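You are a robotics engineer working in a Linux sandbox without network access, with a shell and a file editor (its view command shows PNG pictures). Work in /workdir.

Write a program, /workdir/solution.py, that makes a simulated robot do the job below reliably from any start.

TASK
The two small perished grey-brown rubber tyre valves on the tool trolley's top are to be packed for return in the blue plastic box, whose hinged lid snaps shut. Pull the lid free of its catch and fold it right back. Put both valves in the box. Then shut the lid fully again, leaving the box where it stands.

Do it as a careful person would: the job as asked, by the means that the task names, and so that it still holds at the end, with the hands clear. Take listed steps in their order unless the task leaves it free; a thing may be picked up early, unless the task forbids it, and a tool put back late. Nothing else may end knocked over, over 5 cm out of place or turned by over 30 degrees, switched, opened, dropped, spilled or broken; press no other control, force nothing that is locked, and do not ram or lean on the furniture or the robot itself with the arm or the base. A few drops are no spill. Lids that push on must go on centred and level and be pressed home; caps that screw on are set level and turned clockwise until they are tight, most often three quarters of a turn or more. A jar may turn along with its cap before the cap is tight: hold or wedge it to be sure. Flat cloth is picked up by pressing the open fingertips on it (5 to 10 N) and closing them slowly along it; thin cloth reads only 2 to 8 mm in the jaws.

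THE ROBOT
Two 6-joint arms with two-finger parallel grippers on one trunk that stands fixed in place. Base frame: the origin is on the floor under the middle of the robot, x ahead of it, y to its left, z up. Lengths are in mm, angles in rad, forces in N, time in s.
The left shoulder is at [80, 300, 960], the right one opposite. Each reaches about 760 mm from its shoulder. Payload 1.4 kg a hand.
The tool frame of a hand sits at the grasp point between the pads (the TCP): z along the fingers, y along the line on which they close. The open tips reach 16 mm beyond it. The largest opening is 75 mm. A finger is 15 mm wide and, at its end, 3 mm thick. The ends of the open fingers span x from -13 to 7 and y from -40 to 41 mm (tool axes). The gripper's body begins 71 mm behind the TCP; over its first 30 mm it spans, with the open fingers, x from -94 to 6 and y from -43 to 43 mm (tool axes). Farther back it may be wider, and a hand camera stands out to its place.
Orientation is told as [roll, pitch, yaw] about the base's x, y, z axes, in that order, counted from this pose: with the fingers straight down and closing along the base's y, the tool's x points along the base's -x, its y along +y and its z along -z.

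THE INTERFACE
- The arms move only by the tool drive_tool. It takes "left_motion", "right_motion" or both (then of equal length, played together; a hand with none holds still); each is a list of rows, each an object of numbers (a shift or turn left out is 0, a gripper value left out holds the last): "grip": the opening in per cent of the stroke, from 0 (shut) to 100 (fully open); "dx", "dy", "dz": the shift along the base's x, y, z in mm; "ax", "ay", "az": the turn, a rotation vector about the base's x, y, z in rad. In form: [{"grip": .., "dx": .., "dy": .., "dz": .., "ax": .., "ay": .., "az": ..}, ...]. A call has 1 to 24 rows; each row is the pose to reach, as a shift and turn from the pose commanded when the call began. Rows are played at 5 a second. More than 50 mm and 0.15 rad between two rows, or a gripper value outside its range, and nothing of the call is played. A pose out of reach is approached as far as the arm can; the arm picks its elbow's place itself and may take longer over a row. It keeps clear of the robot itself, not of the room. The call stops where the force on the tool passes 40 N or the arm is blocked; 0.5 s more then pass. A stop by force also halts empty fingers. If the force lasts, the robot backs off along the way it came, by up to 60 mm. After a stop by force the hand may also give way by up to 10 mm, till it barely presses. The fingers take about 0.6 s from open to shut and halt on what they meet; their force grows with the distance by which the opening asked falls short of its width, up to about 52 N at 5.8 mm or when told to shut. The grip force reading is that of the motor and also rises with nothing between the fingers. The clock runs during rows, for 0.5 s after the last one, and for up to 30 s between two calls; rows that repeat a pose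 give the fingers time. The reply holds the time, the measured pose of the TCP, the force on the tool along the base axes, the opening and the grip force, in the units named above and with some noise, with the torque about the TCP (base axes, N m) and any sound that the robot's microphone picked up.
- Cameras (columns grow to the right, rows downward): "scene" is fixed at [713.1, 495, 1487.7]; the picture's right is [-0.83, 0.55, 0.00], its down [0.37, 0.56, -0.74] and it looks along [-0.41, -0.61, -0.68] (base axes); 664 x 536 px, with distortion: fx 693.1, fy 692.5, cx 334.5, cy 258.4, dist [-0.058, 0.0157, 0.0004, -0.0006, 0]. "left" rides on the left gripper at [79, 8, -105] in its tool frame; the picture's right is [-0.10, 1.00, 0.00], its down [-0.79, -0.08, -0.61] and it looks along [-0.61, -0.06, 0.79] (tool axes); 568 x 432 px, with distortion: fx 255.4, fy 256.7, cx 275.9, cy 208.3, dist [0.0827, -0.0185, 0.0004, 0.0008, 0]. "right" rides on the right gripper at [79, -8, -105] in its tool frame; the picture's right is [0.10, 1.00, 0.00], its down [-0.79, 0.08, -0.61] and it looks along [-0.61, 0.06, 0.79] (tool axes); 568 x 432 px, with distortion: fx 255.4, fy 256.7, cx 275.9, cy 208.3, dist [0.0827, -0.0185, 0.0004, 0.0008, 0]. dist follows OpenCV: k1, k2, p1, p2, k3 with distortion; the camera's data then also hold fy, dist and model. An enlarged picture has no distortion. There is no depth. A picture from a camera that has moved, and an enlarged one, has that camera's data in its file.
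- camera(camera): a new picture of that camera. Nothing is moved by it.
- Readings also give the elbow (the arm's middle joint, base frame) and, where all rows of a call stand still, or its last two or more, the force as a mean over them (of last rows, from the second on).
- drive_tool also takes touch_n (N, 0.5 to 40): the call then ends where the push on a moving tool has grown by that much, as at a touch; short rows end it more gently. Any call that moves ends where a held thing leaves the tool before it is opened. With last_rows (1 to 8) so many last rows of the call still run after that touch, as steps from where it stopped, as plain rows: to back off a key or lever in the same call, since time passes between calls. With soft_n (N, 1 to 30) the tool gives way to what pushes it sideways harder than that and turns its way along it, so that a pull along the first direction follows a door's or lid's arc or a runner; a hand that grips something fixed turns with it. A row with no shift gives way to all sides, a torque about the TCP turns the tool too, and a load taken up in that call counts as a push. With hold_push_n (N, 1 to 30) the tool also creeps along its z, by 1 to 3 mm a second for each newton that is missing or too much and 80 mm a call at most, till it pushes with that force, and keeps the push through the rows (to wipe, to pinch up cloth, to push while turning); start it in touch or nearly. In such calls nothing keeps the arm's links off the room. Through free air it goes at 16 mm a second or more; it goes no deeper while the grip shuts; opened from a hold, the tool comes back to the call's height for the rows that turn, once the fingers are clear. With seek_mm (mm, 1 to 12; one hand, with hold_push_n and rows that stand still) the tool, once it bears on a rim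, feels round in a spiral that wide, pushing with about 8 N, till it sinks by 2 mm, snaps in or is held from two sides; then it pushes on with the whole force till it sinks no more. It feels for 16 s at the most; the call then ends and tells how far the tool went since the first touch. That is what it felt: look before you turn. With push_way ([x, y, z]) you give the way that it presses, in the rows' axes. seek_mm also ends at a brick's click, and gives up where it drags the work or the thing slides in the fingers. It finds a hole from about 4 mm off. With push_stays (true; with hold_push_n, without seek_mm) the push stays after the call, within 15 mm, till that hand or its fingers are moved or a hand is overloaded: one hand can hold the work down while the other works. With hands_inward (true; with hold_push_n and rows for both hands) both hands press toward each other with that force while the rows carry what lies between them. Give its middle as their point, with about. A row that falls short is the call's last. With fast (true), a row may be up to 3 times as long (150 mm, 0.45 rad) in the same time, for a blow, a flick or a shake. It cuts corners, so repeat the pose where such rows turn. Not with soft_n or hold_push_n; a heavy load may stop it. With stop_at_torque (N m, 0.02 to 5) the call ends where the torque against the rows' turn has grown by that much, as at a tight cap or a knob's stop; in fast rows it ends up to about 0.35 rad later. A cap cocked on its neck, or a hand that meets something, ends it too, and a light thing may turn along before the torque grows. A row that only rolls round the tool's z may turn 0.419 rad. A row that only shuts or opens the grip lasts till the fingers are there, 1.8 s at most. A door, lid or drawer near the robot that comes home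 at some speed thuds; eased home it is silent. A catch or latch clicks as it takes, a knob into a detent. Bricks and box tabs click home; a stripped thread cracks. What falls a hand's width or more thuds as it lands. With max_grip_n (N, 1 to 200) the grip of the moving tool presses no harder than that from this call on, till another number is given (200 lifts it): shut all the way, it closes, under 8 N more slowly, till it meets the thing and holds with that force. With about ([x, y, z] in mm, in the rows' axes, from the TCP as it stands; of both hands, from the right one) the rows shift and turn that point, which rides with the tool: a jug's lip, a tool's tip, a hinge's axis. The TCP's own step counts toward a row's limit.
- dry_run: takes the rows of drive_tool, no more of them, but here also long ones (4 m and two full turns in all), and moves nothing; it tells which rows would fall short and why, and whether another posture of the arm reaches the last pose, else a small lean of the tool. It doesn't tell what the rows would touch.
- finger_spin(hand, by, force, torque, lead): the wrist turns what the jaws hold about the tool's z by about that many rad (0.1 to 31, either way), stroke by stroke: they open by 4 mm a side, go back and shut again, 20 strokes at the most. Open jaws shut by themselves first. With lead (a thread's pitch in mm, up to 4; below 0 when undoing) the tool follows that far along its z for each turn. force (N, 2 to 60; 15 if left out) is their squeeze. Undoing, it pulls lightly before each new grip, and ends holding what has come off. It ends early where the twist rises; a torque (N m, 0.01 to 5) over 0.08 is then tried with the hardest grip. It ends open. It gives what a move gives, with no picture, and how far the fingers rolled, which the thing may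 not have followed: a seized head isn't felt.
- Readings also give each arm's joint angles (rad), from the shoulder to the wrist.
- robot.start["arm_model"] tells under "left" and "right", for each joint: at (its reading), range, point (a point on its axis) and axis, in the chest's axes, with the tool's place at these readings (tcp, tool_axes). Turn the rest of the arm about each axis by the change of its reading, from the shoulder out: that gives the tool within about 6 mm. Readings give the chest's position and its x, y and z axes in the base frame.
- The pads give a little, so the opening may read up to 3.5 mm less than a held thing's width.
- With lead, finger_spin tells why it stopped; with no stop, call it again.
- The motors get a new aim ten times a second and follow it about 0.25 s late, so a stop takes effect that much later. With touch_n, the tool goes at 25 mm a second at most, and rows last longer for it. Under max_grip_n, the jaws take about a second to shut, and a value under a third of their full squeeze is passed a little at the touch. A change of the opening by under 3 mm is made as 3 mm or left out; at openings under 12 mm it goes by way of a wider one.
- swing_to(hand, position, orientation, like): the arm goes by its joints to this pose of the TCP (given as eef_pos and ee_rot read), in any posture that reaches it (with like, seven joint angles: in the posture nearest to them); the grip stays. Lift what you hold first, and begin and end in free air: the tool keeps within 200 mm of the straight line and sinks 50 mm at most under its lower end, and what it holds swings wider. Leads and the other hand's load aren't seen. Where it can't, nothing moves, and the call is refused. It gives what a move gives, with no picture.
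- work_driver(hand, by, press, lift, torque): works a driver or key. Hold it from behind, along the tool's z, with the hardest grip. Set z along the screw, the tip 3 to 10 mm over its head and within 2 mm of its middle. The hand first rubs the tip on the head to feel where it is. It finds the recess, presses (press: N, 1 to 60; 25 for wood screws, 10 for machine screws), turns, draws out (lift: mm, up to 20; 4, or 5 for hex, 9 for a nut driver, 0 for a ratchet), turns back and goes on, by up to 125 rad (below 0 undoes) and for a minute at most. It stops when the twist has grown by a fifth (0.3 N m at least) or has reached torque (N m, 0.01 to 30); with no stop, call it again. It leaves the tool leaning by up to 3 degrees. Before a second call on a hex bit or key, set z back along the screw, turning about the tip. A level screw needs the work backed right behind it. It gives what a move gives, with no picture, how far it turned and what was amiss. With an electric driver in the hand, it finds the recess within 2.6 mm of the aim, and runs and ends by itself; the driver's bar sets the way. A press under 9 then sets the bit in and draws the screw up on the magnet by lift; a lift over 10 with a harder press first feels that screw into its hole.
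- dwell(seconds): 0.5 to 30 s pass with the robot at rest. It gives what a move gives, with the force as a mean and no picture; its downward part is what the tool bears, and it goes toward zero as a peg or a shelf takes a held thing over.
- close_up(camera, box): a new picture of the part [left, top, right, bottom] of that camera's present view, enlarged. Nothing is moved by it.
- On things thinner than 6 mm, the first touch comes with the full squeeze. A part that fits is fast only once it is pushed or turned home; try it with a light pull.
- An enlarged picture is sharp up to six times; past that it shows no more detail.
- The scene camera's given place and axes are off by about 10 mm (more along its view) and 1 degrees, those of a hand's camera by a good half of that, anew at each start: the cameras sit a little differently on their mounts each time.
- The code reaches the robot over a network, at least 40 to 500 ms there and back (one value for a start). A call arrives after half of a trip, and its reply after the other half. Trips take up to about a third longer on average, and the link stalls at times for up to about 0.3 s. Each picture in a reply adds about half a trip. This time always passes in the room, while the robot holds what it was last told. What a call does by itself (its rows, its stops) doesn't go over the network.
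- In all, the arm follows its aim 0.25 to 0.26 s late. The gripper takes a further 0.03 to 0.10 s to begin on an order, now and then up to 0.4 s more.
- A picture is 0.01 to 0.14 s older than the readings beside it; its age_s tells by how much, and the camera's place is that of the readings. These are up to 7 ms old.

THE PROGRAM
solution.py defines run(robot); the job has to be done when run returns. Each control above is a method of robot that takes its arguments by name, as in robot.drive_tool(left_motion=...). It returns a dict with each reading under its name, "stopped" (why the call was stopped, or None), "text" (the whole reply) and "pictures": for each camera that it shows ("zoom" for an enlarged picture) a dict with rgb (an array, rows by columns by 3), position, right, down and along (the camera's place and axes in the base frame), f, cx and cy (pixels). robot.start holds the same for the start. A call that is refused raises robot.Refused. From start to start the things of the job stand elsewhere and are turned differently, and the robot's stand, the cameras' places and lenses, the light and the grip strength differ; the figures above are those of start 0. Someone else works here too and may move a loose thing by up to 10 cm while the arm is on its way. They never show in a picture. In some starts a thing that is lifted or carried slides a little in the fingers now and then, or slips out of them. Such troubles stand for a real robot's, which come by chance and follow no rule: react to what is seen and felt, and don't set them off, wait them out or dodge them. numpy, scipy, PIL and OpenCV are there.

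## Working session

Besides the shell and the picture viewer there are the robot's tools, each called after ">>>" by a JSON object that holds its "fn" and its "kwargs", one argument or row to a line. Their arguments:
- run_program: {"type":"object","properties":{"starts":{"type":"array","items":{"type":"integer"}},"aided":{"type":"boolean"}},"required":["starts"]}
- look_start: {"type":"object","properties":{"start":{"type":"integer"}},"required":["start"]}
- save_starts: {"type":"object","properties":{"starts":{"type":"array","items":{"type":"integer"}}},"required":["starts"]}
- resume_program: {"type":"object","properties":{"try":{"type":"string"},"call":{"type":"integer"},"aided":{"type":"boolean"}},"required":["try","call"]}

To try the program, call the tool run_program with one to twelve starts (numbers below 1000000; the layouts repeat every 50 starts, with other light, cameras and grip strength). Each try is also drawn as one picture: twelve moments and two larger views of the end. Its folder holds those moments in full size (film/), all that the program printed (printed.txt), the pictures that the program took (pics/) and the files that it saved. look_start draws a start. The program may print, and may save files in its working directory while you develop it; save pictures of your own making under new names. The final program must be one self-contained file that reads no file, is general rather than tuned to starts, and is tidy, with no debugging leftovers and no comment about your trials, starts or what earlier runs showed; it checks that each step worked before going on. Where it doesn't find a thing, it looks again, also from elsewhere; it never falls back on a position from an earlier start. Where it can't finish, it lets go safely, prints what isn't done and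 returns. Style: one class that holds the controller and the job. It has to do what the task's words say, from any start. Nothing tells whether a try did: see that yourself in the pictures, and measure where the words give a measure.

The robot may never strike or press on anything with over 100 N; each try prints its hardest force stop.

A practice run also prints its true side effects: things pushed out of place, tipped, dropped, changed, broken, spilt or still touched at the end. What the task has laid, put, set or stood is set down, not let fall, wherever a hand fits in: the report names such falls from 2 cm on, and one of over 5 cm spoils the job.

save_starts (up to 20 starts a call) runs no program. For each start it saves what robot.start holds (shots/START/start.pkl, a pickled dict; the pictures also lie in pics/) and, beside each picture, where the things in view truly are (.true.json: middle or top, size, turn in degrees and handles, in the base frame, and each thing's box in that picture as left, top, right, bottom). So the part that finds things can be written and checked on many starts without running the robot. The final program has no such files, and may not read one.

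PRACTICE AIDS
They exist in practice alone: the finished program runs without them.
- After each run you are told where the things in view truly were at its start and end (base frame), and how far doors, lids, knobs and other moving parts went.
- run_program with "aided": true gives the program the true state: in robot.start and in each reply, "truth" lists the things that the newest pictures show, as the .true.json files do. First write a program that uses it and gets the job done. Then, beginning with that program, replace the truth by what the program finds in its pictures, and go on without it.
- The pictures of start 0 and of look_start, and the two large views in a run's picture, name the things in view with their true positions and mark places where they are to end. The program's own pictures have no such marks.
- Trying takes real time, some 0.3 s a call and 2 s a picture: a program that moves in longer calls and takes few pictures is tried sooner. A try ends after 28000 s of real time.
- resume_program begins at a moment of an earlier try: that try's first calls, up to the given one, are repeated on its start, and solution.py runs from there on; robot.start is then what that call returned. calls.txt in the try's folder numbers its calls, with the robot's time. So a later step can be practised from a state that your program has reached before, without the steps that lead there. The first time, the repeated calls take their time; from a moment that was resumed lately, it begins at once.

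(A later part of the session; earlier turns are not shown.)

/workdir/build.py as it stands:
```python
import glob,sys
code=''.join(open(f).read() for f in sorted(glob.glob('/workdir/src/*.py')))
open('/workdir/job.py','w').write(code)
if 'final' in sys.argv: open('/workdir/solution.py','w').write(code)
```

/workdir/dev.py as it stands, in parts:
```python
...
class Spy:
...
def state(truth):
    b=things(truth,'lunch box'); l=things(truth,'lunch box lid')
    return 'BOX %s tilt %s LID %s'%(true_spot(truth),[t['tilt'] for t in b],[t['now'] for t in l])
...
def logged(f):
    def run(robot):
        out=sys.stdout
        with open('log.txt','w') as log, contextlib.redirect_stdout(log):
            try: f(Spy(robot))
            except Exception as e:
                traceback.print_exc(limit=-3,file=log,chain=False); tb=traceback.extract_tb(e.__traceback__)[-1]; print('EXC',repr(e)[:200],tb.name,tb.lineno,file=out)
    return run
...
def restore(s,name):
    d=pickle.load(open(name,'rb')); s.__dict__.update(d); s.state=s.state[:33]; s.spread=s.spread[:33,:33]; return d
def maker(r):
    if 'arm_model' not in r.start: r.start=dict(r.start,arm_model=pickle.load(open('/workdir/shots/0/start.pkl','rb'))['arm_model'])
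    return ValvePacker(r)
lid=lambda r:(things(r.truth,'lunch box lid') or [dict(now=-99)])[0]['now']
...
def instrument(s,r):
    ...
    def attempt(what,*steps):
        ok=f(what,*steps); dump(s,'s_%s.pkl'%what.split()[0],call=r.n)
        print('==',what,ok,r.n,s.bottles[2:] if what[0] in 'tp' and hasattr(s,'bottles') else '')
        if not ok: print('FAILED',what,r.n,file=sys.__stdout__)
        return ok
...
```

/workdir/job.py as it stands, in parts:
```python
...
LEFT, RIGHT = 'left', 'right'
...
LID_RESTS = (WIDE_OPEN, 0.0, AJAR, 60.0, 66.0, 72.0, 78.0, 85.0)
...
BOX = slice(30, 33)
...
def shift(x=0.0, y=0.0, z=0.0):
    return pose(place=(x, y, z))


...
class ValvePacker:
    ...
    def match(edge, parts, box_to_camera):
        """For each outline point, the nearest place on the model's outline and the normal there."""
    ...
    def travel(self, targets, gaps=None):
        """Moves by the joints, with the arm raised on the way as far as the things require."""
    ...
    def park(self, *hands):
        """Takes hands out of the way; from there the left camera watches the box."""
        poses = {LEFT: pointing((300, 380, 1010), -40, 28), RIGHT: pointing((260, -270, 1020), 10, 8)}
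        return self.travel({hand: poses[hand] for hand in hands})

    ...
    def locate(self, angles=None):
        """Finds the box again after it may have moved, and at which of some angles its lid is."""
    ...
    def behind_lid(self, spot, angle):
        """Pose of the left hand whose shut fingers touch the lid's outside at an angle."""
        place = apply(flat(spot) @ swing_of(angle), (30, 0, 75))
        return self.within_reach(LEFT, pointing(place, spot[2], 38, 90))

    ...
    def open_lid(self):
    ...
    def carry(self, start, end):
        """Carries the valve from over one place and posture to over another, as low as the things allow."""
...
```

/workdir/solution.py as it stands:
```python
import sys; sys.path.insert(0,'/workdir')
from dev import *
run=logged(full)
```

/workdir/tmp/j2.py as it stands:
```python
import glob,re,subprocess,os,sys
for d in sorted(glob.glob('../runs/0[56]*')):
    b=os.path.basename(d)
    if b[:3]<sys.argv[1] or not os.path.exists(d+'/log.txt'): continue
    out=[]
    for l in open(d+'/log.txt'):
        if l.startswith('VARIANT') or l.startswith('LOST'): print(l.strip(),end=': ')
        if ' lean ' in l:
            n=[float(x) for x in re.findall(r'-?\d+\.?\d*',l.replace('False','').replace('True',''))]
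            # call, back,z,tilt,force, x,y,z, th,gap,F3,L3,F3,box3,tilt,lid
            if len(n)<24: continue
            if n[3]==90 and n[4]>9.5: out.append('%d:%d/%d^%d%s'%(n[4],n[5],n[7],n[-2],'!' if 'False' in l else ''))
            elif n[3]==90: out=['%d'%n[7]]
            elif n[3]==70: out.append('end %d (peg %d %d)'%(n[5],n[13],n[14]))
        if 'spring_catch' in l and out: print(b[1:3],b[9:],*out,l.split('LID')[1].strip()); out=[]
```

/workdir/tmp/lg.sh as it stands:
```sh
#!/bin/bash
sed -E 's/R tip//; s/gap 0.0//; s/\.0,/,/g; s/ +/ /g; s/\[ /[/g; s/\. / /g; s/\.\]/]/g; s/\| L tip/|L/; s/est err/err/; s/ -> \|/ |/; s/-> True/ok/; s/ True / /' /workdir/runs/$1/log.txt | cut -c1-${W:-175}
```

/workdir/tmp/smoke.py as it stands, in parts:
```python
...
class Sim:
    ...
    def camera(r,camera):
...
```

>>> {"fn": "run_program", "kwargs": {
  "starts": [201,202,204,205,207,209,210,211,212,216,224,225],
  "aided": true
}}

```text
start 201: the program ran to its end; ended at 355 s after 188 calls; force stops 0; side effects: none; picture: runs/077_start201/film.png
truly, at the start (base frame, mm): lunch box lid middle [452.0, 83.0, 837.0], turned to -0.0 degrees (shut 0.0, open 105.0); perished snap-in valve middle [523.0, -150.0, 779.0], turned -133.0 degrees; perished snap-in valve middle [523.0, -199.0, 779.0], turned -172.0 degrees; leak finder bottle middle [520.0, -295.0, 865.0], turned -110.0 degrees; lunch box middle [454.0, 84.0, 791.0], turned -63.0 degrees; paste brush middle [643.0, -123.0, 778.0], turned -98.0 degrees; sockets drawer middle [488.0, -5.0, 676.0], slid to 0.0 (shut 0.0, open 349.0); spanners drawer middle [488.0, -5.0, 601.0], slid to 0.0 (shut 0.0, open 349.0)
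truly, at the end (base frame, mm): lunch box lid middle [451.0, 87.0, 837.0], turned to -0.0 degrees (shut 0.0, open 105.0); leak finder bottle middle [520.0, -295.0, 865.0], turned -110.0 degrees; lunch box middle [453.0, 88.0, 791.0], turned -63.0 degrees
truly, parts that move: lunch box lid turns from 0 (shut) to 105 (open) degrees: -0 at the start, -0 to 105 on the way, -0 at the end; sockets drawer slides from 0 (shut) to 349 (open) mm: 0 at the start, 0 to 0 on the way, 0 at the end; spanners drawer slides from 0 (shut) to 349 (open) mm: 0 at the start, 0 to 0 on the way, 0 at the end; valves drawer slides from 0 (shut) to 349 (open) mm: 0 at the start, 0 to 0 on the way, 0 at the end; air tools drawer slides from 0 (shut) to 349 (open) mm: 0 at the start, 0 to 0 on the way, 0 at the end; found parts drawer slides from 0 (shut) to 120 (open) mm: 0 at the start, 0 to 0 on the way, 0 at the end; green air seal drawer slides from 0 (shut) to 120 (open) mm: -0 at the start, -0 to -0 on the way, -0 at the end; purple hub ring drawer slides from 0 (shut) to 120 (open) mm: 0 at the start, 0 to 0 on the way, 0 at the end
end 188 BOX [ 453.   88. -153.] tilt [0] LID [-0.0]

start 202: the program ran to its end; ended at 348 s after 267 calls; force stops 0; side effects: none; picture: runs/077_start202/film.png
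truly, at the start (base frame, mm): lunch box lid middle [492.0, 168.0, 837.0], turned to -0.0 degrees (shut 0.0, open 105.0); perished snap-in valve middle [473.0, -150.0, 779.0], turned -133.0 degrees; perished snap-in valve middle [473.0, -199.0, 779.0], turned -172.0 degrees; leak finder bottle middle [470.0, -295.0, 865.0], turned -110.0 degrees; lunch box middle [491.0, 165.0, 791.0], turned 161.0 degrees; paste brush middle [593.0, -123.0, 778.0], turned -98.0 degrees; sockets drawer middle [438.0, -5.0, 676.0], slid to 0.0 (shut 0.0, open 349.0); spanners drawer middle [438.0, -5.0, 601.0], slid to 0.0 (shut 0.0, open 349.0); long tyre lever middle [690.0, -5.0, 777.0], turned -88.0 degrees
truly, at the end (base frame, mm): lunch box lid middle [488.0, 162.0, 837.0], turned to -0.0 degrees (shut 0.0, open 105.0); leak finder bottle middle [470.0, -295.0, 865.0], turned -110.0 degrees; lunch box middle [487.0, 160.0, 791.0], turned 161.0 degrees; fire hose nozzle middle [620.0, -515.0, 975.0], turned -90.0 degrees; paste brush middle [593.0, -123.0, 778.0], turned -98.0 degrees
truly, parts that move: lunch box lid turns from 0 (shut) to 105 (open) degrees: -0 at the start, -0 to 105 on the way, -0 at the end; sockets drawer slides from 0 (shut) to 349 (open) mm: 0 at the start, 0 to 0 on the way, 0 at the end; spanners drawer slides from 0 (shut) to 349 (open) mm: 0 at the start, 0 to 0 on the way, 0 at the end; found parts drawer slides from 0 (shut) to 120 (open) mm: 0 at the start, 0 to 0 on the way, 0 at the end; green air seal drawer slides from 0 (shut) to 120 (open) mm: -0 at the start, -0 to -0 on the way, -0 at the end; valves drawer slides from 0 (shut) to 349 (open) mm: 0 at the start, 0 to 0 on the way, 0 at the end; small tube patch drawer slides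 from 0 (shut) to 120 (open) mm: 0 at the start, 0 to 0 on the way, 0 at the end; old nuts drawer slides from 0 (shut) to 120 (open) mm: 0 at the start, 0 to 0 on the way, 0 at the end
end 267 BOX [487. 160.  71.] tilt [0] LID [-0.0]

start 204: the program ran to its end; ended at 358 s after 264 calls; force stops 0; side effects: none; picture: runs/077_start204/film.png
truly, at the start (base frame, mm): lunch box lid middle [471.0, 193.0, 837.0], turned to -0.0 degrees (shut 0.0, open 105.0); perished snap-in valve middle [523.0, -100.0, 779.0], turned -133.0 degrees; perished snap-in valve middle [523.0, -149.0, 779.0], turned -172.0 degrees; leak finder bottle middle [520.0, -245.0, 865.0], turned -110.0 degrees; lunch box middle [470.0, 191.0, 791.0], turned 155.0 degrees; sockets drawer middle [488.0, 45.0, 676.0], slid to 0.0 (shut 0.0, open 349.0); paste brush middle [643.0, -73.0, 778.0], turned -98.0 degrees; spanners drawer middle [488.0, 45.0, 601.0], slid to 0.0 (shut 0.0, open 349.0); long tyre lever middle [740.0, 45.0, 777.0], turned -88.0 degrees
truly, at the end (base frame, mm): lunch box lid middle [472.0, 199.0, 837.0], turned to -0.0 degrees (shut 0.0, open 105.0); leak finder bottle middle [520.0, -245.0, 865.0], turned -110.0 degrees; lunch box middle [471.0, 196.0, 791.0], turned 155.0 degrees
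truly, parts that move: lunch box lid turns from 0 (shut) to 105 (open) degrees: -0 at the start, -0 to 105 on the way, -0 at the end; sockets drawer slides from 0 (shut) to 349 (open) mm: 0 at the start, 0 to 0 on the way, 0 at the end; spanners drawer slides from 0 (shut) to 349 (open) mm: 0 at the start, 0 to 0 on the way, 0 at the end; valves drawer slides from 0 (shut) to 349 (open) mm: 0 at the start, 0 to 0 on the way, 0 at the end; air tools drawer slides from 0 (shut) to 349 (open) mm: 0 at the start, 0 to 0 on the way, 0 at the end; found parts drawer slides from 0 (shut) to 120 (open) mm: 0 at the start, 0 to 0 on the way, 0 at the end; green air seal drawer slides from 0 (shut) to 120 (open) mm: -0 at the start, -0 to -0 on the way, -0 at the end; purple hub ring drawer slides from 0 (shut) to 120 (open) mm: 0 at the start, 0 to 0 on the way, 0 at the end
end 264 BOX [471. 196.  65.] tilt [0] LID [-0.0]

start 205: the program ran to its end; ended at 408 s after 211 calls; force stops 0; side effects: none; picture: runs/077_start205/film.png
truly, at the start (base frame, mm): lunch box lid middle [540.0, 117.0, 837.0], turned to -0.0 degrees (shut 0.0, open 105.0); perished snap-in valve middle [573.0, -100.0, 779.0], turned -133.0 degrees; perished snap-in valve middle [573.0, -149.0, 779.0], turned -172.0 degrees; leak finder bottle middle [570.0, -245.0, 865.0], turned -110.0 degrees; lunch box middle [543.0, 117.0, 791.0], turned -87.0 degrees; sockets drawer middle [538.0, 45.0, 676.0], slid to 0.0 (shut 0.0, open 349.0); paste brush middle [693.0, -73.0, 778.0], turned -98.0 degrees; spanners drawer middle [538.0, 45.0, 601.0], slid to 0.0 (shut 0.0, open 349.0)
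truly, at the end (base frame, mm): lunch box lid middle [535.0, 114.0, 837.0], turned to -0.0 degrees (shut 0.0, open 105.0); leak finder bottle middle [570.0, -245.0, 865.0], turned -110.0 degrees; lunch box middle [538.0, 114.0, 791.0], turned -87.0 degrees
truly, parts that move: lunch box lid turns from 0 (shut) to 105 (open) degrees: -0 at the start, -0 to 105 on the way, -0 at the end; sockets drawer slides from 0 (shut) to 349 (open) mm: 0 at the start, 0 to 0 on the way, 0 at the end; spanners drawer slides from 0 (shut) to 349 (open) mm: 0 at the start, 0 to 0 on the way, 0 at the end; valves drawer slides from 0 (shut) to 349 (open) mm: 0 at the start, 0 to 0 on the way, 0 at the end; air tools drawer slides from 0 (shut) to 349 (open) mm: 0 at the start, 0 to 0 on the way, 0 at the end; found parts drawer slides from 0 (shut) to 120 (open) mm: 0 at the start, 0 to 0 on the way, 0 at the end
end 211 BOX [ 538.  114. -177.] tilt [0] LID [-0.0]

start 207: the program ran to its end; ended at 325 s after 235 calls; force stops 0; side effects: none; picture: runs/077_start207/film.png
truly, at the start (base frame, mm): lunch box lid middle [478.0, 205.0, 837.0], turned to -0.0 degrees (shut 0.0, open 105.0); perished snap-in valve middle [523.0, -100.0, 779.0], turned -133.0 degrees; perished snap-in valve middle [523.0, -149.0, 779.0], turned -172.0 degrees; leak finder bottle middle [520.0, -245.0, 865.0], turned -110.0 degrees; lunch box middle [475.0, 206.0, 791.0], turned 78.0 degrees; sockets drawer middle [488.0, 45.0, 676.0], slid to 0.0 (shut 0.0, open 349.0); paste brush middle [643.0, -73.0, 778.0], turned -98.0 degrees; spanners drawer middle [488.0, 45.0, 601.0], slid to 0.0 (shut 0.0, open 349.0); long tyre lever middle [740.0, 45.0, 777.0], turned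 -88.0 degrees
truly, at the end (base frame, mm): lunch box lid middle [481.0, 208.0, 837.0], turned to -0.0 degrees (shut 0.0, open 105.0); leak finder bottle middle [520.0, -245.0, 865.0], turned -110.0 degrees; lunch box middle [478.0, 209.0, 791.0], turned 76.0 degrees
truly, parts that move: lunch box lid turns from 0 (shut) to 105 (open) degrees: -0 at the start, -0 to 105 on the way, -0 at the end; sockets drawer slides from 0 (shut) to 349 (open) mm: 0 at the start, 0 to 0 on the way, 0 at the end; spanners drawer slides from 0 (shut) to 349 (open) mm: 0 at the start, 0 to 0 on the way, 0 at the end; valves drawer slides from 0 (shut) to 349 (open) mm: 0 at the start, 0 to 0 on the way, 0 at the end; found parts drawer slides from 0 (shut) to 120 (open) mm: 0 at the start, 0 to 0 on the way, 0 at the end; green air seal drawer slides from 0 (shut) to 120 (open) mm: -0 at the start, -0 to -0 on the way, -0 at the end; purple hub ring drawer slides from 0 (shut) to 120 (open) mm: 0 at the start, 0 to 0 on the way, 0 at the end; air tools drawer slides from 0 (shut) to 349 (open) mm: 0 at the start, 0 to 0 on the way, 0 at the end
end 235 BOX [478. 209. -14.] tilt [0] LID [-0.0]

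start 209: the program ran to its end; ended at 366 s after 238 calls; force stops 0; side effects: none; picture: runs/077_start209/film.png
truly, at the start (base frame, mm): lunch box lid middle [583.0, 201.0, 837.0], turned to -0.0 degrees (shut 0.0, open 105.0); perished snap-in valve middle [523.0, -100.0, 779.0], turned -133.0 degrees; perished snap-in valve middle [523.0, -149.0, 779.0], turned -172.0 degrees; leak finder bottle middle [520.0, -245.0, 865.0], turned -110.0 degrees; lunch box middle [585.0, 200.0, 791.0], turned -122.0 degrees; sockets drawer middle [488.0, 45.0, 676.0], slid to 0.0 (shut 0.0, open 349.0); paste brush middle [643.0, -73.0, 778.0], turned -98.0 degrees; spanners drawer middle [488.0, 45.0, 601.0], slid to 0.0 (shut 0.0, open 349.0); long tyre lever middle [740.0, 45.0, 777.0], turned -88.0 degrees
truly, at the end (base frame, mm): lunch box lid middle [584.0, 207.0, 837.0], turned to -0.0 degrees (shut 0.0, open 105.0); leak finder bottle middle [520.0, -245.0, 865.0], turned -110.0 degrees; lunch box middle [586.0, 205.0, 791.0], turned -123.0 degrees
truly, parts that move: lunch box lid turns from 0 (shut) to 105 (open) degrees: -0 at the start, -0 to 105 on the way, -0 at the end; sockets drawer slides from 0 (shut) to 349 (open) mm: 0 at the start, 0 to 0 on the way, 0 at the end; spanners drawer slides from 0 (shut) to 349 (open) mm: 0 at the start, 0 to 0 on the way, 0 at the end; valves drawer slides from 0 (shut) to 349 (open) mm: 0 at the start, 0 to 0 on the way, 0 at the end; small tube patch drawer slides from 0 (shut) to 120 (open) mm: 0 at the start, 0 to 0 on the way, 0 at the end; air tools drawer slides from 0 (shut) to 349 (open) mm: 0 at the start, 0 to 0 on the way, 0 at the end; found parts drawer slides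 from 0 (shut) to 120 (open) mm: 0 at the start, 0 to 0 on the way, 0 at the end; green air seal drawer slides from 0 (shut) to 120 (open) mm: -0 at the start, -0 to -0 on the way, -0 at the end
end 238 BOX [586. 205. 147.] tilt [0] LID [-0.0]

start 210: the program ran to its end; ended at 333 s after 222 calls; force stops 0; side effects: none; picture: runs/077_start210/film.png
truly, at the start (base frame, mm): lunch box lid middle [474.0, 30.0, 837.0], turned to -0.0 degrees (shut 0.0, open 105.0); perished snap-in valve middle [573.0, -150.0, 779.0], turned -133.0 degrees; perished snap-in valve middle [573.0, -199.0, 779.0], turned -172.0 degrees; leak finder bottle middle [570.0, -295.0, 865.0], turned -110.0 degrees; lunch box middle [477.0, 30.0, 791.0], turned -91.0 degrees; paste brush middle [693.0, -123.0, 778.0], turned -98.0 degrees; fire hose nozzle middle [720.0, -515.0, 975.0], turned -90.0 degrees; sockets drawer middle [538.0, -5.0, 676.0], slid to 0.0 (shut 0.0, open 349.0); spanners drawer middle [538.0, -5.0, 601.0], slid to 0.0 (shut 0.0, open 349.0)
truly, at the end (base frame, mm): lunch box lid middle [483.0, 33.0, 837.0], turned to -0.0 degrees (shut 0.0, open 105.0); leak finder bottle middle [570.0, -295.0, 865.0], turned -110.0 degrees
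truly, parts that move: lunch box lid turns from 0 (shut) to 105 (open) degrees: -0 at the start, -0 to 105 on the way, -0 at the end; sockets drawer slides from 0 (shut) to 349 (open) mm: 0 at the start, 0 to 0 on the way, 0 at the end; spanners drawer slides from 0 (shut) to 349 (open) mm: 0 at the start, 0 to 0 on the way, 0 at the end; valves drawer slides from 0 (shut) to 349 (open) mm: 0 at the start, 0 to 0 on the way, 0 at the end; air tools drawer slides from 0 (shut) to 349 (open) mm: 0 at the start, 0 to 0 on the way, 0 at the end; found parts drawer slides from 0 (shut) to 120 (open) mm: 0 at the start, 0 to 0 on the way, 0 at the end; green air seal drawer slides from 0 (shut) to 120 (open) mm: -0 at the start, -0 to -0 on the way, -0 at the end
end 222 BOX None tilt [] LID [-0.0]

start 211: the program ran to its end; ended at 309 s after 170 calls; force stops 0; side effects: none; picture: runs/077_start211/film.png
truly, at the start (base frame, mm): lunch box lid middle [610.0, 169.0, 837.0], turned to -0.0 degrees (shut 0.0, open 105.0); perished snap-in valve middle [573.0, -100.0, 779.0], turned -133.0 degrees; perished snap-in valve middle [573.0, -149.0, 779.0], turned -172.0 degrees; leak finder bottle middle [570.0, -245.0, 865.0], turned -110.0 degrees; lunch box middle [610.0, 172.0, 791.0], turned -8.0 degrees; sockets drawer middle [538.0, 45.0, 676.0], slid to 0.0 (shut 0.0, open 349.0); paste brush middle [693.0, -73.0, 778.0], turned -98.0 degrees; spanners drawer middle [538.0, 45.0, 601.0], slid to 0.0 (shut 0.0, open 349.0)
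truly, at the end (base frame, mm): lunch box lid middle [598.0, 170.0, 837.0], turned to -0.0 degrees (shut 0.0, open 105.0); leak finder bottle middle [570.0, -245.0, 865.0], turned -110.0 degrees; lunch box middle [599.0, 173.0, 791.0], turned -9.0 degrees
truly, parts that move: lunch box lid turns from 0 (shut) to 105 (open) degrees: -0 at the start, -0 to 105 on the way, -0 at the end; sockets drawer slides from 0 (shut) to 349 (open) mm: 0 at the start, 0 to 0 on the way, 0 at the end; spanners drawer slides from 0 (shut) to 349 (open) mm: 0 at the start, 0 to 0 on the way, 0 at the end; valves drawer slides from 0 (shut) to 349 (open) mm: 0 at the start, 0 to 0 on the way, 0 at the end; green air seal drawer slides from 0 (shut) to 120 (open) mm: -0 at the start, -0 to -0 on the way, -0 at the end; purple hub ring drawer slides from 0 (shut) to 120 (open) mm: 0 at the start, 0 to 0 on the way, 0 at the end; air tools drawer slides from 0 (shut) to 349 (open) mm: 0 at the start, 0 to 0 on the way, 0 at the end; found parts drawer slides from 0 (shut) to 120 (open) mm: 0 at the start, 0 to 0 on the way, 0 at the end
end 170 BOX [599. 173. -99.] tilt [0] LID [-0.0]

start 212: the program ran to its end; ended at 346 s after 215 calls; force stops 1, the hardest at 40 N; side effects: none; picture: runs/077_start212/film.png
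truly, at the start (base frame, mm): lunch box lid middle [565.0, 184.0, 837.0], turned to -0.0 degrees (shut 0.0, open 105.0); perished snap-in valve middle [573.0, -150.0, 779.0], turned -133.0 degrees; perished snap-in valve middle [573.0, -199.0, 779.0], turned -172.0 degrees; leak finder bottle middle [570.0, -295.0, 865.0], turned -110.0 degrees; lunch box middle [563.0, 186.0, 791.0], turned 55.0 degrees; paste brush middle [693.0, -123.0, 778.0], turned -98.0 degrees; sockets drawer middle [538.0, -5.0, 676.0], slid to 0.0 (shut 0.0, open 349.0); spanners drawer middle [538.0, -5.0, 601.0], slid to 0.0 (shut 0.0, open 349.0)
truly, at the end (base frame, mm): lunch box lid middle [568.0, 188.0, 837.0], turned to -0.0 degrees (shut 0.0, open 105.0); leak finder bottle middle [570.0, -295.0, 865.0], turned -110.0 degrees; lunch box middle [565.0, 189.0, 791.0], turned 60.0 degrees
truly, parts that move: lunch box lid turns from 0 (shut) to 105 (open) degrees: -0 at the start, -0 to 105 on the way, -0 at the end; sockets drawer slides from 0 (shut) to 349 (open) mm: 0 at the start, 0 to 0 on the way, 0 at the end; spanners drawer slides from 0 (shut) to 349 (open) mm: 0 at the start, 0 to 0 on the way, 0 at the end; valves drawer slides from 0 (shut) to 349 (open) mm: 0 at the start, 0 to 0 on the way, 0 at the end; air tools drawer slides from 0 (shut) to 349 (open) mm: 0 at the start, 0 to 0 on the way, 0 at the end; found parts drawer slides from 0 (shut) to 120 (open) mm: 0 at the start, 0 to 0 on the way, 0 at the end; green air seal drawer slides from 0 (shut) to 120 (open) mm: -0 at the start, -0 to -0 on the way, -0 at the end; purple hub ring drawer slides from 0 (shut) to 120 (open) mm: 0 at the start, 0 to 0 on the way, 0 at the end
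end 215 BOX [565. 189. -30.] tilt [0] LID [-0.0]

start 216: the program ran to its end; ended at 346 s after 254 calls; force stops 0; side effects: none; picture: runs/077_start216/film.png
truly, at the start (base frame, mm): lunch box lid middle [463.0, 110.0, 837.0], turned to -0.0 degrees (shut 0.0, open 105.0); perished snap-in valve middle [473.0, -50.0, 779.0], turned -133.0 degrees; perished snap-in valve middle [473.0, -99.0, 779.0], turned -172.0 degrees; leak finder bottle middle [470.0, -195.0, 865.0], turned -110.0 degrees; lunch box middle [460.0, 110.0, 791.0], turned 95.0 degrees; sockets drawer middle [438.0, 95.0, 676.0], slid to 0.0 (shut 0.0, open 349.0); paste brush middle [593.0, -23.0, 778.0], turned -98.0 degrees; spanners drawer middle [438.0, 95.0, 601.0], slid to 0.0 (shut 0.0, open 349.0); long tyre lever middle [690.0, 95.0, 777.0], turned -88.0 degrees; fire hose door middle [551.0, -584.0, 1152.0], turned to 0.0 degrees (shut 0.0, open 70.0); valves drawer middle [431.0, 95.0, 510.0], slid to 0.0 (shut 0.0, open 349.0)
truly, at the end (base frame, mm): lunch box lid middle [466.0, 116.0, 837.0], turned to -0.0 degrees (shut 0.0, open 105.0); leak finder bottle middle [470.0, -195.0, 865.0], turned -110.0 degrees; lunch box middle [463.0, 116.0, 791.0], turned 96.0 degrees; fire hose nozzle middle [620.0, -415.0, 975.0], turned -90.0 degrees; fire hose door middle [551.0, -584.0, 1152.0], turned to 0.0 degrees (shut 0.0, open 70.0)
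truly, parts that move: lunch box lid turns from 0 (shut) to 105 (open) degrees: -0 at the start, -0 to 105 on the way, -0 at the end; sockets drawer slides from 0 (shut) to 349 (open) mm: 0 at the start, 0 to 0 on the way, 0 at the end; spanners drawer slides from 0 (shut) to 349 (open) mm: 0 at the start, 0 to 0 on the way, 0 at the end; fire hose door turns from 0 (shut) to 70 (open) degrees: 0 at the start, 0 to 0 on the way, 0 at the end; valves drawer slides from 0 (shut) to 349 (open) mm: 0 at the start, 0 to 0 on the way, 0 at the end; air tools drawer slides from 0 (shut) to 349 (open) mm: 0 at the start, 0 to 0 on the way, 0 at the end; found parts drawer slides from 0 (shut) to 120 (open) mm: 0 at the start, 0 to 0 on the way, 0 at the end; green air seal drawer slides from 0 (shut) to 120 (open) mm: -0 at the start, -0 to -0 on the way, -0 at the end
end 254 BOX [463. 116.   6.] tilt [0] LID [-0.0]

start 224: the program ran to its end; ended at 285 s after 171 calls; force stops 0; side effects: none; picture: runs/077_start224/film.png
truly, at the start (base frame, mm): lunch box lid middle [527.0, 232.0, 837.0], turned to -0.0 degrees (shut 0.0, open 105.0); perished snap-in valve middle [473.0, -50.0, 779.0], turned -133.0 degrees; perished snap-in valve middle [473.0, -99.0, 779.0], turned -172.0 degrees; leak finder bottle middle [470.0, -195.0, 865.0], turned -110.0 degrees; lunch box middle [527.0, 235.0, 791.0], turned -10.0 degrees; fire hose nozzle middle [620.0, -415.0, 975.0], turned -90.0 degrees; sockets drawer middle [438.0, 95.0, 676.0], slid to 0.0 (shut 0.0, open 349.0); paste brush middle [593.0, -23.0, 778.0], turned -98.0 degrees; spanners drawer middle [438.0, 95.0, 601.0], slid to 0.0 (shut 0.0, open 349.0); long tyre lever middle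 [690.0, 95.0, 777.0], turned -88.0 degrees; fire hose door middle [551.0, -584.0, 1152.0], turned to 0.0 degrees (shut 0.0, open 70.0)
truly, at the end (base frame, mm): lunch box lid middle [519.0, 231.0, 837.0], turned to -0.0 degrees (shut 0.0, open 105.0); leak finder bottle middle [470.0, -195.0, 865.0], turned -110.0 degrees; lunch box middle [519.0, 234.0, 791.0], turned -10.0 degrees; fire hose nozzle middle [620.0, -415.0, 975.0], turned -90.0 degrees; fire hose door middle [551.0, -584.0, 1152.0], turned to 0.0 degrees (shut 0.0, open 70.0)
truly, parts that move: lunch box lid turns from 0 (shut) to 105 (open) degrees: -0 at the start, -0 to 105 on the way, -0 at the end; sockets drawer slides from 0 (shut) to 349 (open) mm: 0 at the start, 0 to 0 on the way, 0 at the end; spanners drawer slides from 0 (shut) to 349 (open) mm: 0 at the start, 0 to 0 on the way, 0 at the end; fire hose door turns from 0 (shut) to 70 (open) degrees: 0 at the start, 0 to 0 on the way, 0 at the end; found parts drawer slides from 0 (shut) to 120 (open) mm: 0 at the start, 0 to 0 on the way, 0 at the end; green air seal drawer slides from 0 (shut) to 120 (open) mm: -0 at the start, -0 to -0 on the way, -0 at the end; valves drawer slides from 0 (shut) to 349 (open) mm: 0 at the start, 0 to 0 on the way, 0 at the end; air tools drawer slides from 0 (shut) to 349 (open) mm: 0 at the start, 0 to 0 on the way, 0 at the end
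end 171 BOX [ 519.  234. -100.] tilt [0] LID [-0.0]

start 225: the program ran to its end; ended at 262 s after 136 calls; force stops 0; side effects: none; picture: runs/077_start225/film.png
truly, at the start (base frame, mm): lunch box lid middle [460.0, 167.0, 837.0], turned to -0.0 degrees (shut 0.0, open 105.0); perished snap-in valve middle [473.0, -100.0, 779.0], turned -133.0 degrees; perished snap-in valve middle [473.0, -149.0, 779.0], turned -172.0 degrees; leak finder bottle middle [470.0, -245.0, 865.0], turned -110.0 degrees; lunch box middle [461.0, 170.0, 791.0], turned -20.0 degrees; sockets drawer middle [438.0, 45.0, 676.0], slid to 0.0 (shut 0.0, open 349.0); fire hose nozzle middle [620.0, -465.0, 975.0], turned -90.0 degrees; paste brush middle [593.0, -73.0, 778.0], turned -98.0 degrees; spanners drawer middle [438.0, 45.0, 601.0], slid to 0.0 (shut 0.0, open 349.0); long tyre lever middle [690.0, 45.0, 777.0], turned -88.0 degrees
truly, at the end (base frame, mm): lunch box lid middle [466.0, 177.0, 837.0], turned to -0.0 degrees (shut 0.0, open 105.0); leak finder bottle middle [470.0, -245.0, 865.0], turned -110.0 degrees; lunch box middle [467.0, 179.0, 791.0], turned -18.0 degrees; fire hose nozzle middle [620.0, -465.0, 975.0], turned -90.0 degrees
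truly, parts that move: lunch box lid turns from 0 (shut) to 105 (open) degrees: -0 at the start, -0 to 105 on the way, -0 at the end; sockets drawer slides from 0 (shut) to 349 (open) mm: 0 at the start, 0 to 0 on the way, 0 at the end; spanners drawer slides from 0 (shut) to 349 (open) mm: 0 at the start, 0 to 0 on the way, 0 at the end; fire hose door turns from 0 (shut) to 70 (open) degrees: 0 at the start, 0 to 0 on the way, 0 at the end; valves drawer slides from 0 (shut) to 349 (open) mm: 0 at the start, 0 to 0 on the way, 0 at the end; air tools drawer slides from 0 (shut) to 349 (open) mm: 0 at the start, 0 to 0 on the way, 0 at the end; found parts drawer slides from 0 (shut) to 120 (open) mm: 0 at the start, 0 to 0 on the way, 0 at the end; small tube patch drawer slides from 0 (shut) to 120 (open) mm: 0 at the start, 0 to 0 on the way, 0 at the end
end 136 BOX [ 467.  179. -108.] tilt [0] LID [-0.0]
```

```bash
cd /workdir/tmp && cat > brief.py <<'EOF'
import sys,glob,re,os
for run in sorted(glob.glob('../runs/%s_*'%sys.argv[1])):
    L=open(run+'/log.txt').read().split('\n'); out=[]; last=0
    for l in L:
        m=re.match(r'\[(\d+)( t\d+)?\] (\w+)',l)
        if '!!' in l and "['heard: click']" not in l: out.append('<'+l.strip()[8:70]+'>')
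        if 'Not done' in l: out.append(l)
        if not m: continue
        n,k=int(m[1]),m[3]; bad='-> False' in l or ' None ' in l[:30]
        c={'slide':'s','spring_catch':'SPR','slip_under':'U%d'%(n-last),'tip_lid_back':'TIP','pick_valve':'P','lower_lid':'L','press_lid':'PR','packed_valves':'v%d'%l.split(' gap')[0].count('783]')}.get(k)
        if c: out.append(c+'!'*bad)
        last=n
    V=[l.split(' V ')[1] for l in L if 'packed_valves' in l][-1:]
    print(os.path.basename(run)[9:],*out,[re.findall(r'\[\d+, -?\d+, (\d+)',v) for v in V])
EOF
python brief.py 077; python j2.py 070 2>&1 | cut -c1-150 | tail -26
```

```text
201 s SPR U7 P v1 P v2 L PR s [['783', '782']]
202 s s SPR U7 P v1 P v2 L PR s s s [['783', '782']]
204 s s SPR U7 P v1 P v2 L PR s s s [['783', '782']]
205 s s SPR U7 P v1 P v2 L PR s s [['783', '783']]
207 s s SPR U7 P v1 P v2 L PR s s s [['782', '783']]
209 s s s SPR U7 P v1 P v2 L PR s s [['783', '795']]
210 s s s s SPR U7 P v1 P v2 L PR s [['783', '783']]
211 s SPR U7 P v1 P v2 L PR s [['783', '782']]
212 s s SPR U7 P v1 P v2 L <166 ['heard: click', 'stopped in row 3 (left hand): the force > PR s s [['783', '781']]
216 s s s SPR U13 P v1 P v2 L PR s s s [['779', '782']]
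224 s SPR U7 P v1 P v2 L PR s [['783', '795']]
225 SPR U7 P v1 P v2 L PR [['783', '782']]
```

```bash
cd /workdir && grep "^==" runs/077_start225/log.txt | cut -c1-70; cat > tmp/e_rec.py <<'EOF'
import sys; sys.path.insert(0,'/workdir')
from dev import *
def go(r):
    s=maker(r); restore(s,'/workdir/runs/077_start225/s_opening.pkl'); instrument(s,r)
    spot=s.state[BOX].copy()
    s.travel({LEFT: shift(z=110) @ s.behind_lid(spot, 122)},{LEFT:0})
    s.move(LEFT,*[s.behind_lid(spot,a) for a in (118,111,104,97,90,84,80,77)],stride=6)
    s.move(LEFT,s.behind_lid(spot,90),shift(z=90)@s.behind_lid(spot,90),stride=20)
    s.locate(LID_RESTS); print('lid',s.lid)
    s.open_lid()
    # lose the valve on the way, at two places
    mv=s.move; carry=s.carry; cuts=[0.35,0.62]
    def bad_carry(a,b):
        if not cuts: return carry(a,b)
        c=cuts.pop(0)
        def move(hand,*T,**k):
            n=int(len(T)*c); mv(hand,*T[:n],**k); mv(hand,T[n],gap=25); mv(hand,T[n+1],gap=0,rest=4); return mv(hand,*T[n+2:],**k)
        s.move=move; out=carry(a,b); s.move=mv; return out
    s.carry=bad_carry
    s.attempt('packing both valves',s.pack_valves)
    rs=s.reaches_seam; once=[1]
    s.reaches_seam=lambda: (once and once.pop() and False) if once else rs()
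    s.attempt('shutting the lid',s.close_lid); s.attempt('leaving the box',s.put_back); s.park(LEFT,RIGHT)
run=logged(go)
EOF
cp tmp/e_rec.py solution.py
```

```text
== the whole job True 34 [[470, -240]]
== opening the lid and packing the valves True 72 
== packing both valves True 112 [[470, -240], [470, -245], [470, -245]
== shutting the lid True 132 
== leaving the box where it stood True 135 
```

>>> {"fn": "resume_program", "kwargs": {
  "try": "077_start225",
  "call": 72,
  "aided": true
}}

```text
start 225: the program ran to its end; ended at 404 s after 139 calls; force stops 0; side effects: none; picture: runs/078_start225/film.png
truly, at the start (base frame, mm): lunch box lid middle [460.0, 167.0, 837.0], turned to -0.0 degrees (shut 0.0, open 105.0); perished snap-in valve middle [473.0, -100.0, 779.0], turned -133.0 degrees; perished snap-in valve middle [473.0, -149.0, 779.0], turned -172.0 degrees; leak finder bottle middle [470.0, -245.0, 865.0], turned -110.0 degrees; lunch box middle [461.0, 170.0, 791.0], turned -20.0 degrees; sockets drawer middle [438.0, 45.0, 676.0], slid to 0.0 (shut 0.0, open 349.0); fire hose nozzle middle [620.0, -465.0, 975.0], turned -90.0 degrees; paste brush middle [593.0, -73.0, 778.0], turned -98.0 degrees; spanners drawer middle [438.0, 45.0, 601.0], slid to 0.0 (shut 0.0, open 349.0); long tyre lever middle [690.0, 45.0, 777.0], turned -88.0 degrees
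truly, at the end (base frame, mm): lunch box lid middle [466.0, 178.0, 837.0], turned to -0.0 degrees (shut 0.0, open 105.0); leak finder bottle middle [470.0, -245.0, 865.0], turned -110.0 degrees; lunch box middle [467.0, 180.0, 791.0], turned -18.0 degrees; fire hose nozzle middle [620.0, -465.0, 975.0], turned -90.0 degrees
truly, parts that move: lunch box lid turns from 0 (shut) to 105 (open) degrees: -0 at the start, -0 to 105 on the way, -0 at the end; sockets drawer slides from 0 (shut) to 349 (open) mm: 0 at the start, 0 to 0 on the way, 0 at the end; spanners drawer slides from 0 (shut) to 349 (open) mm: 0 at the start, 0 to 0 on the way, 0 at the end; fire hose door turns from 0 (shut) to 70 (open) degrees: 0 at the start, 0 to 0 on the way, 0 at the end; valves drawer slides from 0 (shut) to 349 (open) mm: 0 at the start, 0 to 0 on the way, 0 at the end; air tools drawer slides from 0 (shut) to 349 (open) mm: 0 at the start, 0 to 0 on the way, 0 at the end
```

```bash
cd /workdir/tmp && W=170 ./lg.sh 078_start225 | grep -v " lean\|^ g\|berth_for" | sed -E 's/ sd \[[^]]*\]//; s/\[\(105.*85.0\)\]//' | head -50
```

```text
[7 t140] locate | err [2.7 3.8 -0.3] | BOX [466 180 -108] tilt [0] LID [105.0]
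lid 105.0
[10] search_valves [[482, -108, 140], [477, -160, 104]] V [[473, -100, 779, -133, 0], [473, -149, 779, -172, 0]]
[18] pick_valve [[481, -106, 779], [3, -12, -66]] gap 15.3 V [[469, -99, 807, -137, 3], [473, -150, 779, -172, 0]]
[22] carry V [[467, -7, 777, 152, 89], [473, -150, 779, -172, 0]]
[26 t179] locate[] | err [2.4 3.8 -0.2] | BOX [466 180 -108] tilt [0] LID [105.0]
[39] packed_valves [] V [[467, -7, 777, 152, 89], [473, -150, 779, -172, 0]]
[42] search_valves [[477, -161, 104]] V [[467, -7, 777, 152, 89], [473, -150, 779, -172, 0]]
[51] pick_valve [[477, -160, 779], [-2, -36, 84]] gap 13.9 V [[467, -7, 777, 152, 89], [470, -144, 801, -170, 1]]
[55] carry V [[467, -7, 777, 152, 89], [509, 66, 775, 65, 134]]
[60 t252] locate[] | err [2.4 3 -0.3] | BOX [466 180 -108] tilt [0] LID [105.0]
[73] packed_valves [] V [[467, -7, 777, 152, 89], [509, 66, 775, 65, 134]]
[80] search_valves [[518, 57, 152], [477, -17, 152]] V [[467, -7, 777, 152, 89], [509, 66, 775, 65, 134]]
[88] pick_valve [[477, -14, 779], [6, -12, -60]] gap 14.9 V [[463, -10, 798, 127, 92], [509, 66, 775, 65, 134]]
[89] carry gap 14.9 V [[417, 224, 848, -118, 57], [509, 66, 775, 65, 134]]
[94] release gap 27.1 V [[416, 223, 782, -100, 45], [509, 66, 775, 65, 134]]
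[97 t322] locate[] | err [3 2.3 -0.5] | BOX [466 180 -108] tilt [0] LID [105.0]
[97] packed_valves [[421, 224, 783]] gap 27.1 V [[416, 223, 782, -100, 45], [509, 66, 775, 65, 134]]
[100] search_valves [[514, 56, 152]] V [[416, 223, 782, -100, 45], [509, 66, 775, 65, 134]]
[109] pick_valve [[518, 59, 779], [21, 6, -66]] gap 16.6 V [[416, 223, 782, -100, 45], [503, 61, 798, 62, 132]]
[111] carry gap 16.6 V [[416, 223, 782, -100, 45], [496, 188, 829, -166, 139]]
[116] release gap 26.7 V [[417, 223, 782, -99, 45], [497, 196, 778, -161, 168]]
[119 t366] locate[] | err [2.2 2.1 -0.5] | BOX [467 180 -108] tilt [0] LID [105.0]
[119] packed_valves [[421, 224, 783], [496, 202, 783]] gap 26.7 V [[417, 223, 782, -99, 45], [497, 196, 778, -161, 168]]
== packing both valves 119 [[470, -240], [470, -245], [470, -245], [470, -240], [470, -240]]
[123 t375] lower_lid[] | err [1.8 1.9 -0.5] | BOX [467 180 -108] tilt [0] LID [2.6]
[126 t379] locate | err [2.7 0.8 -0.1] | BOX [467 180 -108] tilt [0] LID [2.6]
 !! call 129 ['heard: click']
[130 t387] press_lid[] ok | err [2.7 0.8 -0.1] | BOX [467 180 -108] tilt [0] LID [-0.0]
[135 t393] face_seam[] ok | err [2.3 1.9 -0.3] | BOX [467 180 -108] tilt [0] LID [-0.0]
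== shutting the lid 135 
[138 t400] home[] -> [462.9 170 250.2] | err [2.2 2.1 -0.2] | BOX [467 180 -108] tilt [0] LID [-0.0]
== leaving the box 138 
```

```bash
cd /workdir && cat > solution.py <<'EOF'
import sys; sys.path.insert(0,'/workdir')
from dev import *
def go(r):
    s=maker(r); restore(s,'/workdir/runs/077_start225/s_opening.pkl'); instrument(s,r)
    spot=s.state[BOX].copy()
    s.travel({LEFT: shift(z=110) @ s.behind_lid(spot, 122)},{LEFT:0})
    s.move(LEFT,*[s.behind_lid(spot,a) for a in (118,111,104,97,90,84)],stride=6)
    for a in range(76,56,-2):
        s.move(LEFT,s.behind_lid(spot,a),stride=2); s.move(LEFT,s.behind_lid(spot,a+9),stride=3); r.camera(camera='scene'); print(a,lid(r))
        if lid(r)<a+6: break
    s.move(LEFT,s.behind_lid(spot,90),shift(z=90)@s.behind_lid(spot,90),stride=20)
    s.locate(LID_RESTS); print('lid',s.lid)
    s.open_lid()
run=logged(go)
EOF
```

```text
(no output)
```

>>> {"fn": "resume_program", "kwargs": {
  "try": "077_start225",
  "call": 72,
  "aided": true
}}

```text
start 225: the program ran to its end; ended at 162 s after 18 calls; force stops 0; side effects: none; picture: runs/079_start225/film.png
truly, at the start (base frame, mm): lunch box lid middle [460.0, 167.0, 837.0], turned to -0.0 degrees (shut 0.0, open 105.0); perished snap-in valve middle [473.0, -100.0, 779.0], turned -133.0 degrees; perished snap-in valve middle [473.0, -149.0, 779.0], turned -172.0 degrees; leak finder bottle middle [470.0, -245.0, 865.0], turned -110.0 degrees; lunch box middle [461.0, 170.0, 791.0], turned -20.0 degrees; sockets drawer middle [438.0, 45.0, 676.0], slid to 0.0 (shut 0.0, open 349.0); fire hose nozzle middle [620.0, -465.0, 975.0], turned -90.0 degrees; paste brush middle [593.0, -73.0, 778.0], turned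 -98.0 degrees; spanners drawer middle [438.0, 45.0, 601.0], slid to 0.0 (shut 0.0, open 349.0); long tyre lever middle [690.0, 45.0, 777.0], turned -88.0 degrees
truly, at the end (base frame, mm): lunch box lid middle [501.0, 286.0, 880.0], turned to 105.0 degrees (shut 0.0, open 105.0); perished snap-in valve middle [473.0, -100.0, 779.0], turned -133.0 degrees; lunch box top [466.0, 180.0, 774.0], turned -18.0 degrees; perished snap-in valve middle [473.0, -149.0, 779.0], turned -172.0 degrees; lunch box middle [466.0, 180.0, 792.0], turned -18.0 degrees; leak finder bottle middle [470.0, -245.0, 865.0], turned -110.0 degrees; sockets drawer middle [438.0, 45.0, 676.0], slid to 0.0 (shut 0.0, open 349.0); fire hose nozzle middle [620.0, -465.0, 975.0], turned -90.0 degrees
truly, parts that move: lunch box lid turns from 0 (shut) to 105 (open) degrees: -0 at the start, -0 to 105 on the way, 105 at the end; sockets drawer slides from 0 (shut) to 349 (open) mm: 0 at the start, 0 to 0 on the way, 0 at the end; spanners drawer slides from 0 (shut) to 349 (open) mm: 0 at the start, 0 to 0 on the way, 0 at the end
```

```bash
cd /workdir/tmp && W=170 ./lg.sh 079_start225 | grep -v " lean\|^ g\|berth_for" | sed -E 's/ sd \[[^]]*\]//; s/\[\(105.*85.0\)\]//' | head -50
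```

```text
76 85.7
74 75.5
[13 t150] locate | err [1.5 2.5 -0.2] | BOX [466 180 -108] tilt [0] LID [75.5]
lid 78.0
[15 t158] tip_lid_back[] | err [1.5 2.5 -0.2] | BOX [466 180 -108] tilt [0] LID [105.0]
[18 t161] locate | err [1.3 3.7 -0.1] | BOX [466 180 -108] tilt [0] LID [105.0]
```

```bash
cd /workdir && python build.py final && python tmp/lint.py && grep -n "open(\|pickle\|truth\|import" solution.py | grep -v "WIDE_OPEN" && md5sum solution.py && cp solution.py tmp/final1.py
```

```text
1502 lines
6:import functools
7:import itertools
9:import cv2
10:import numpy as np
11:from scipy import ndimage
12:from scipy.spatial.transform import Rotation
5d2dd550fa5e027f92d804c2656e7a7a  solution.py
```

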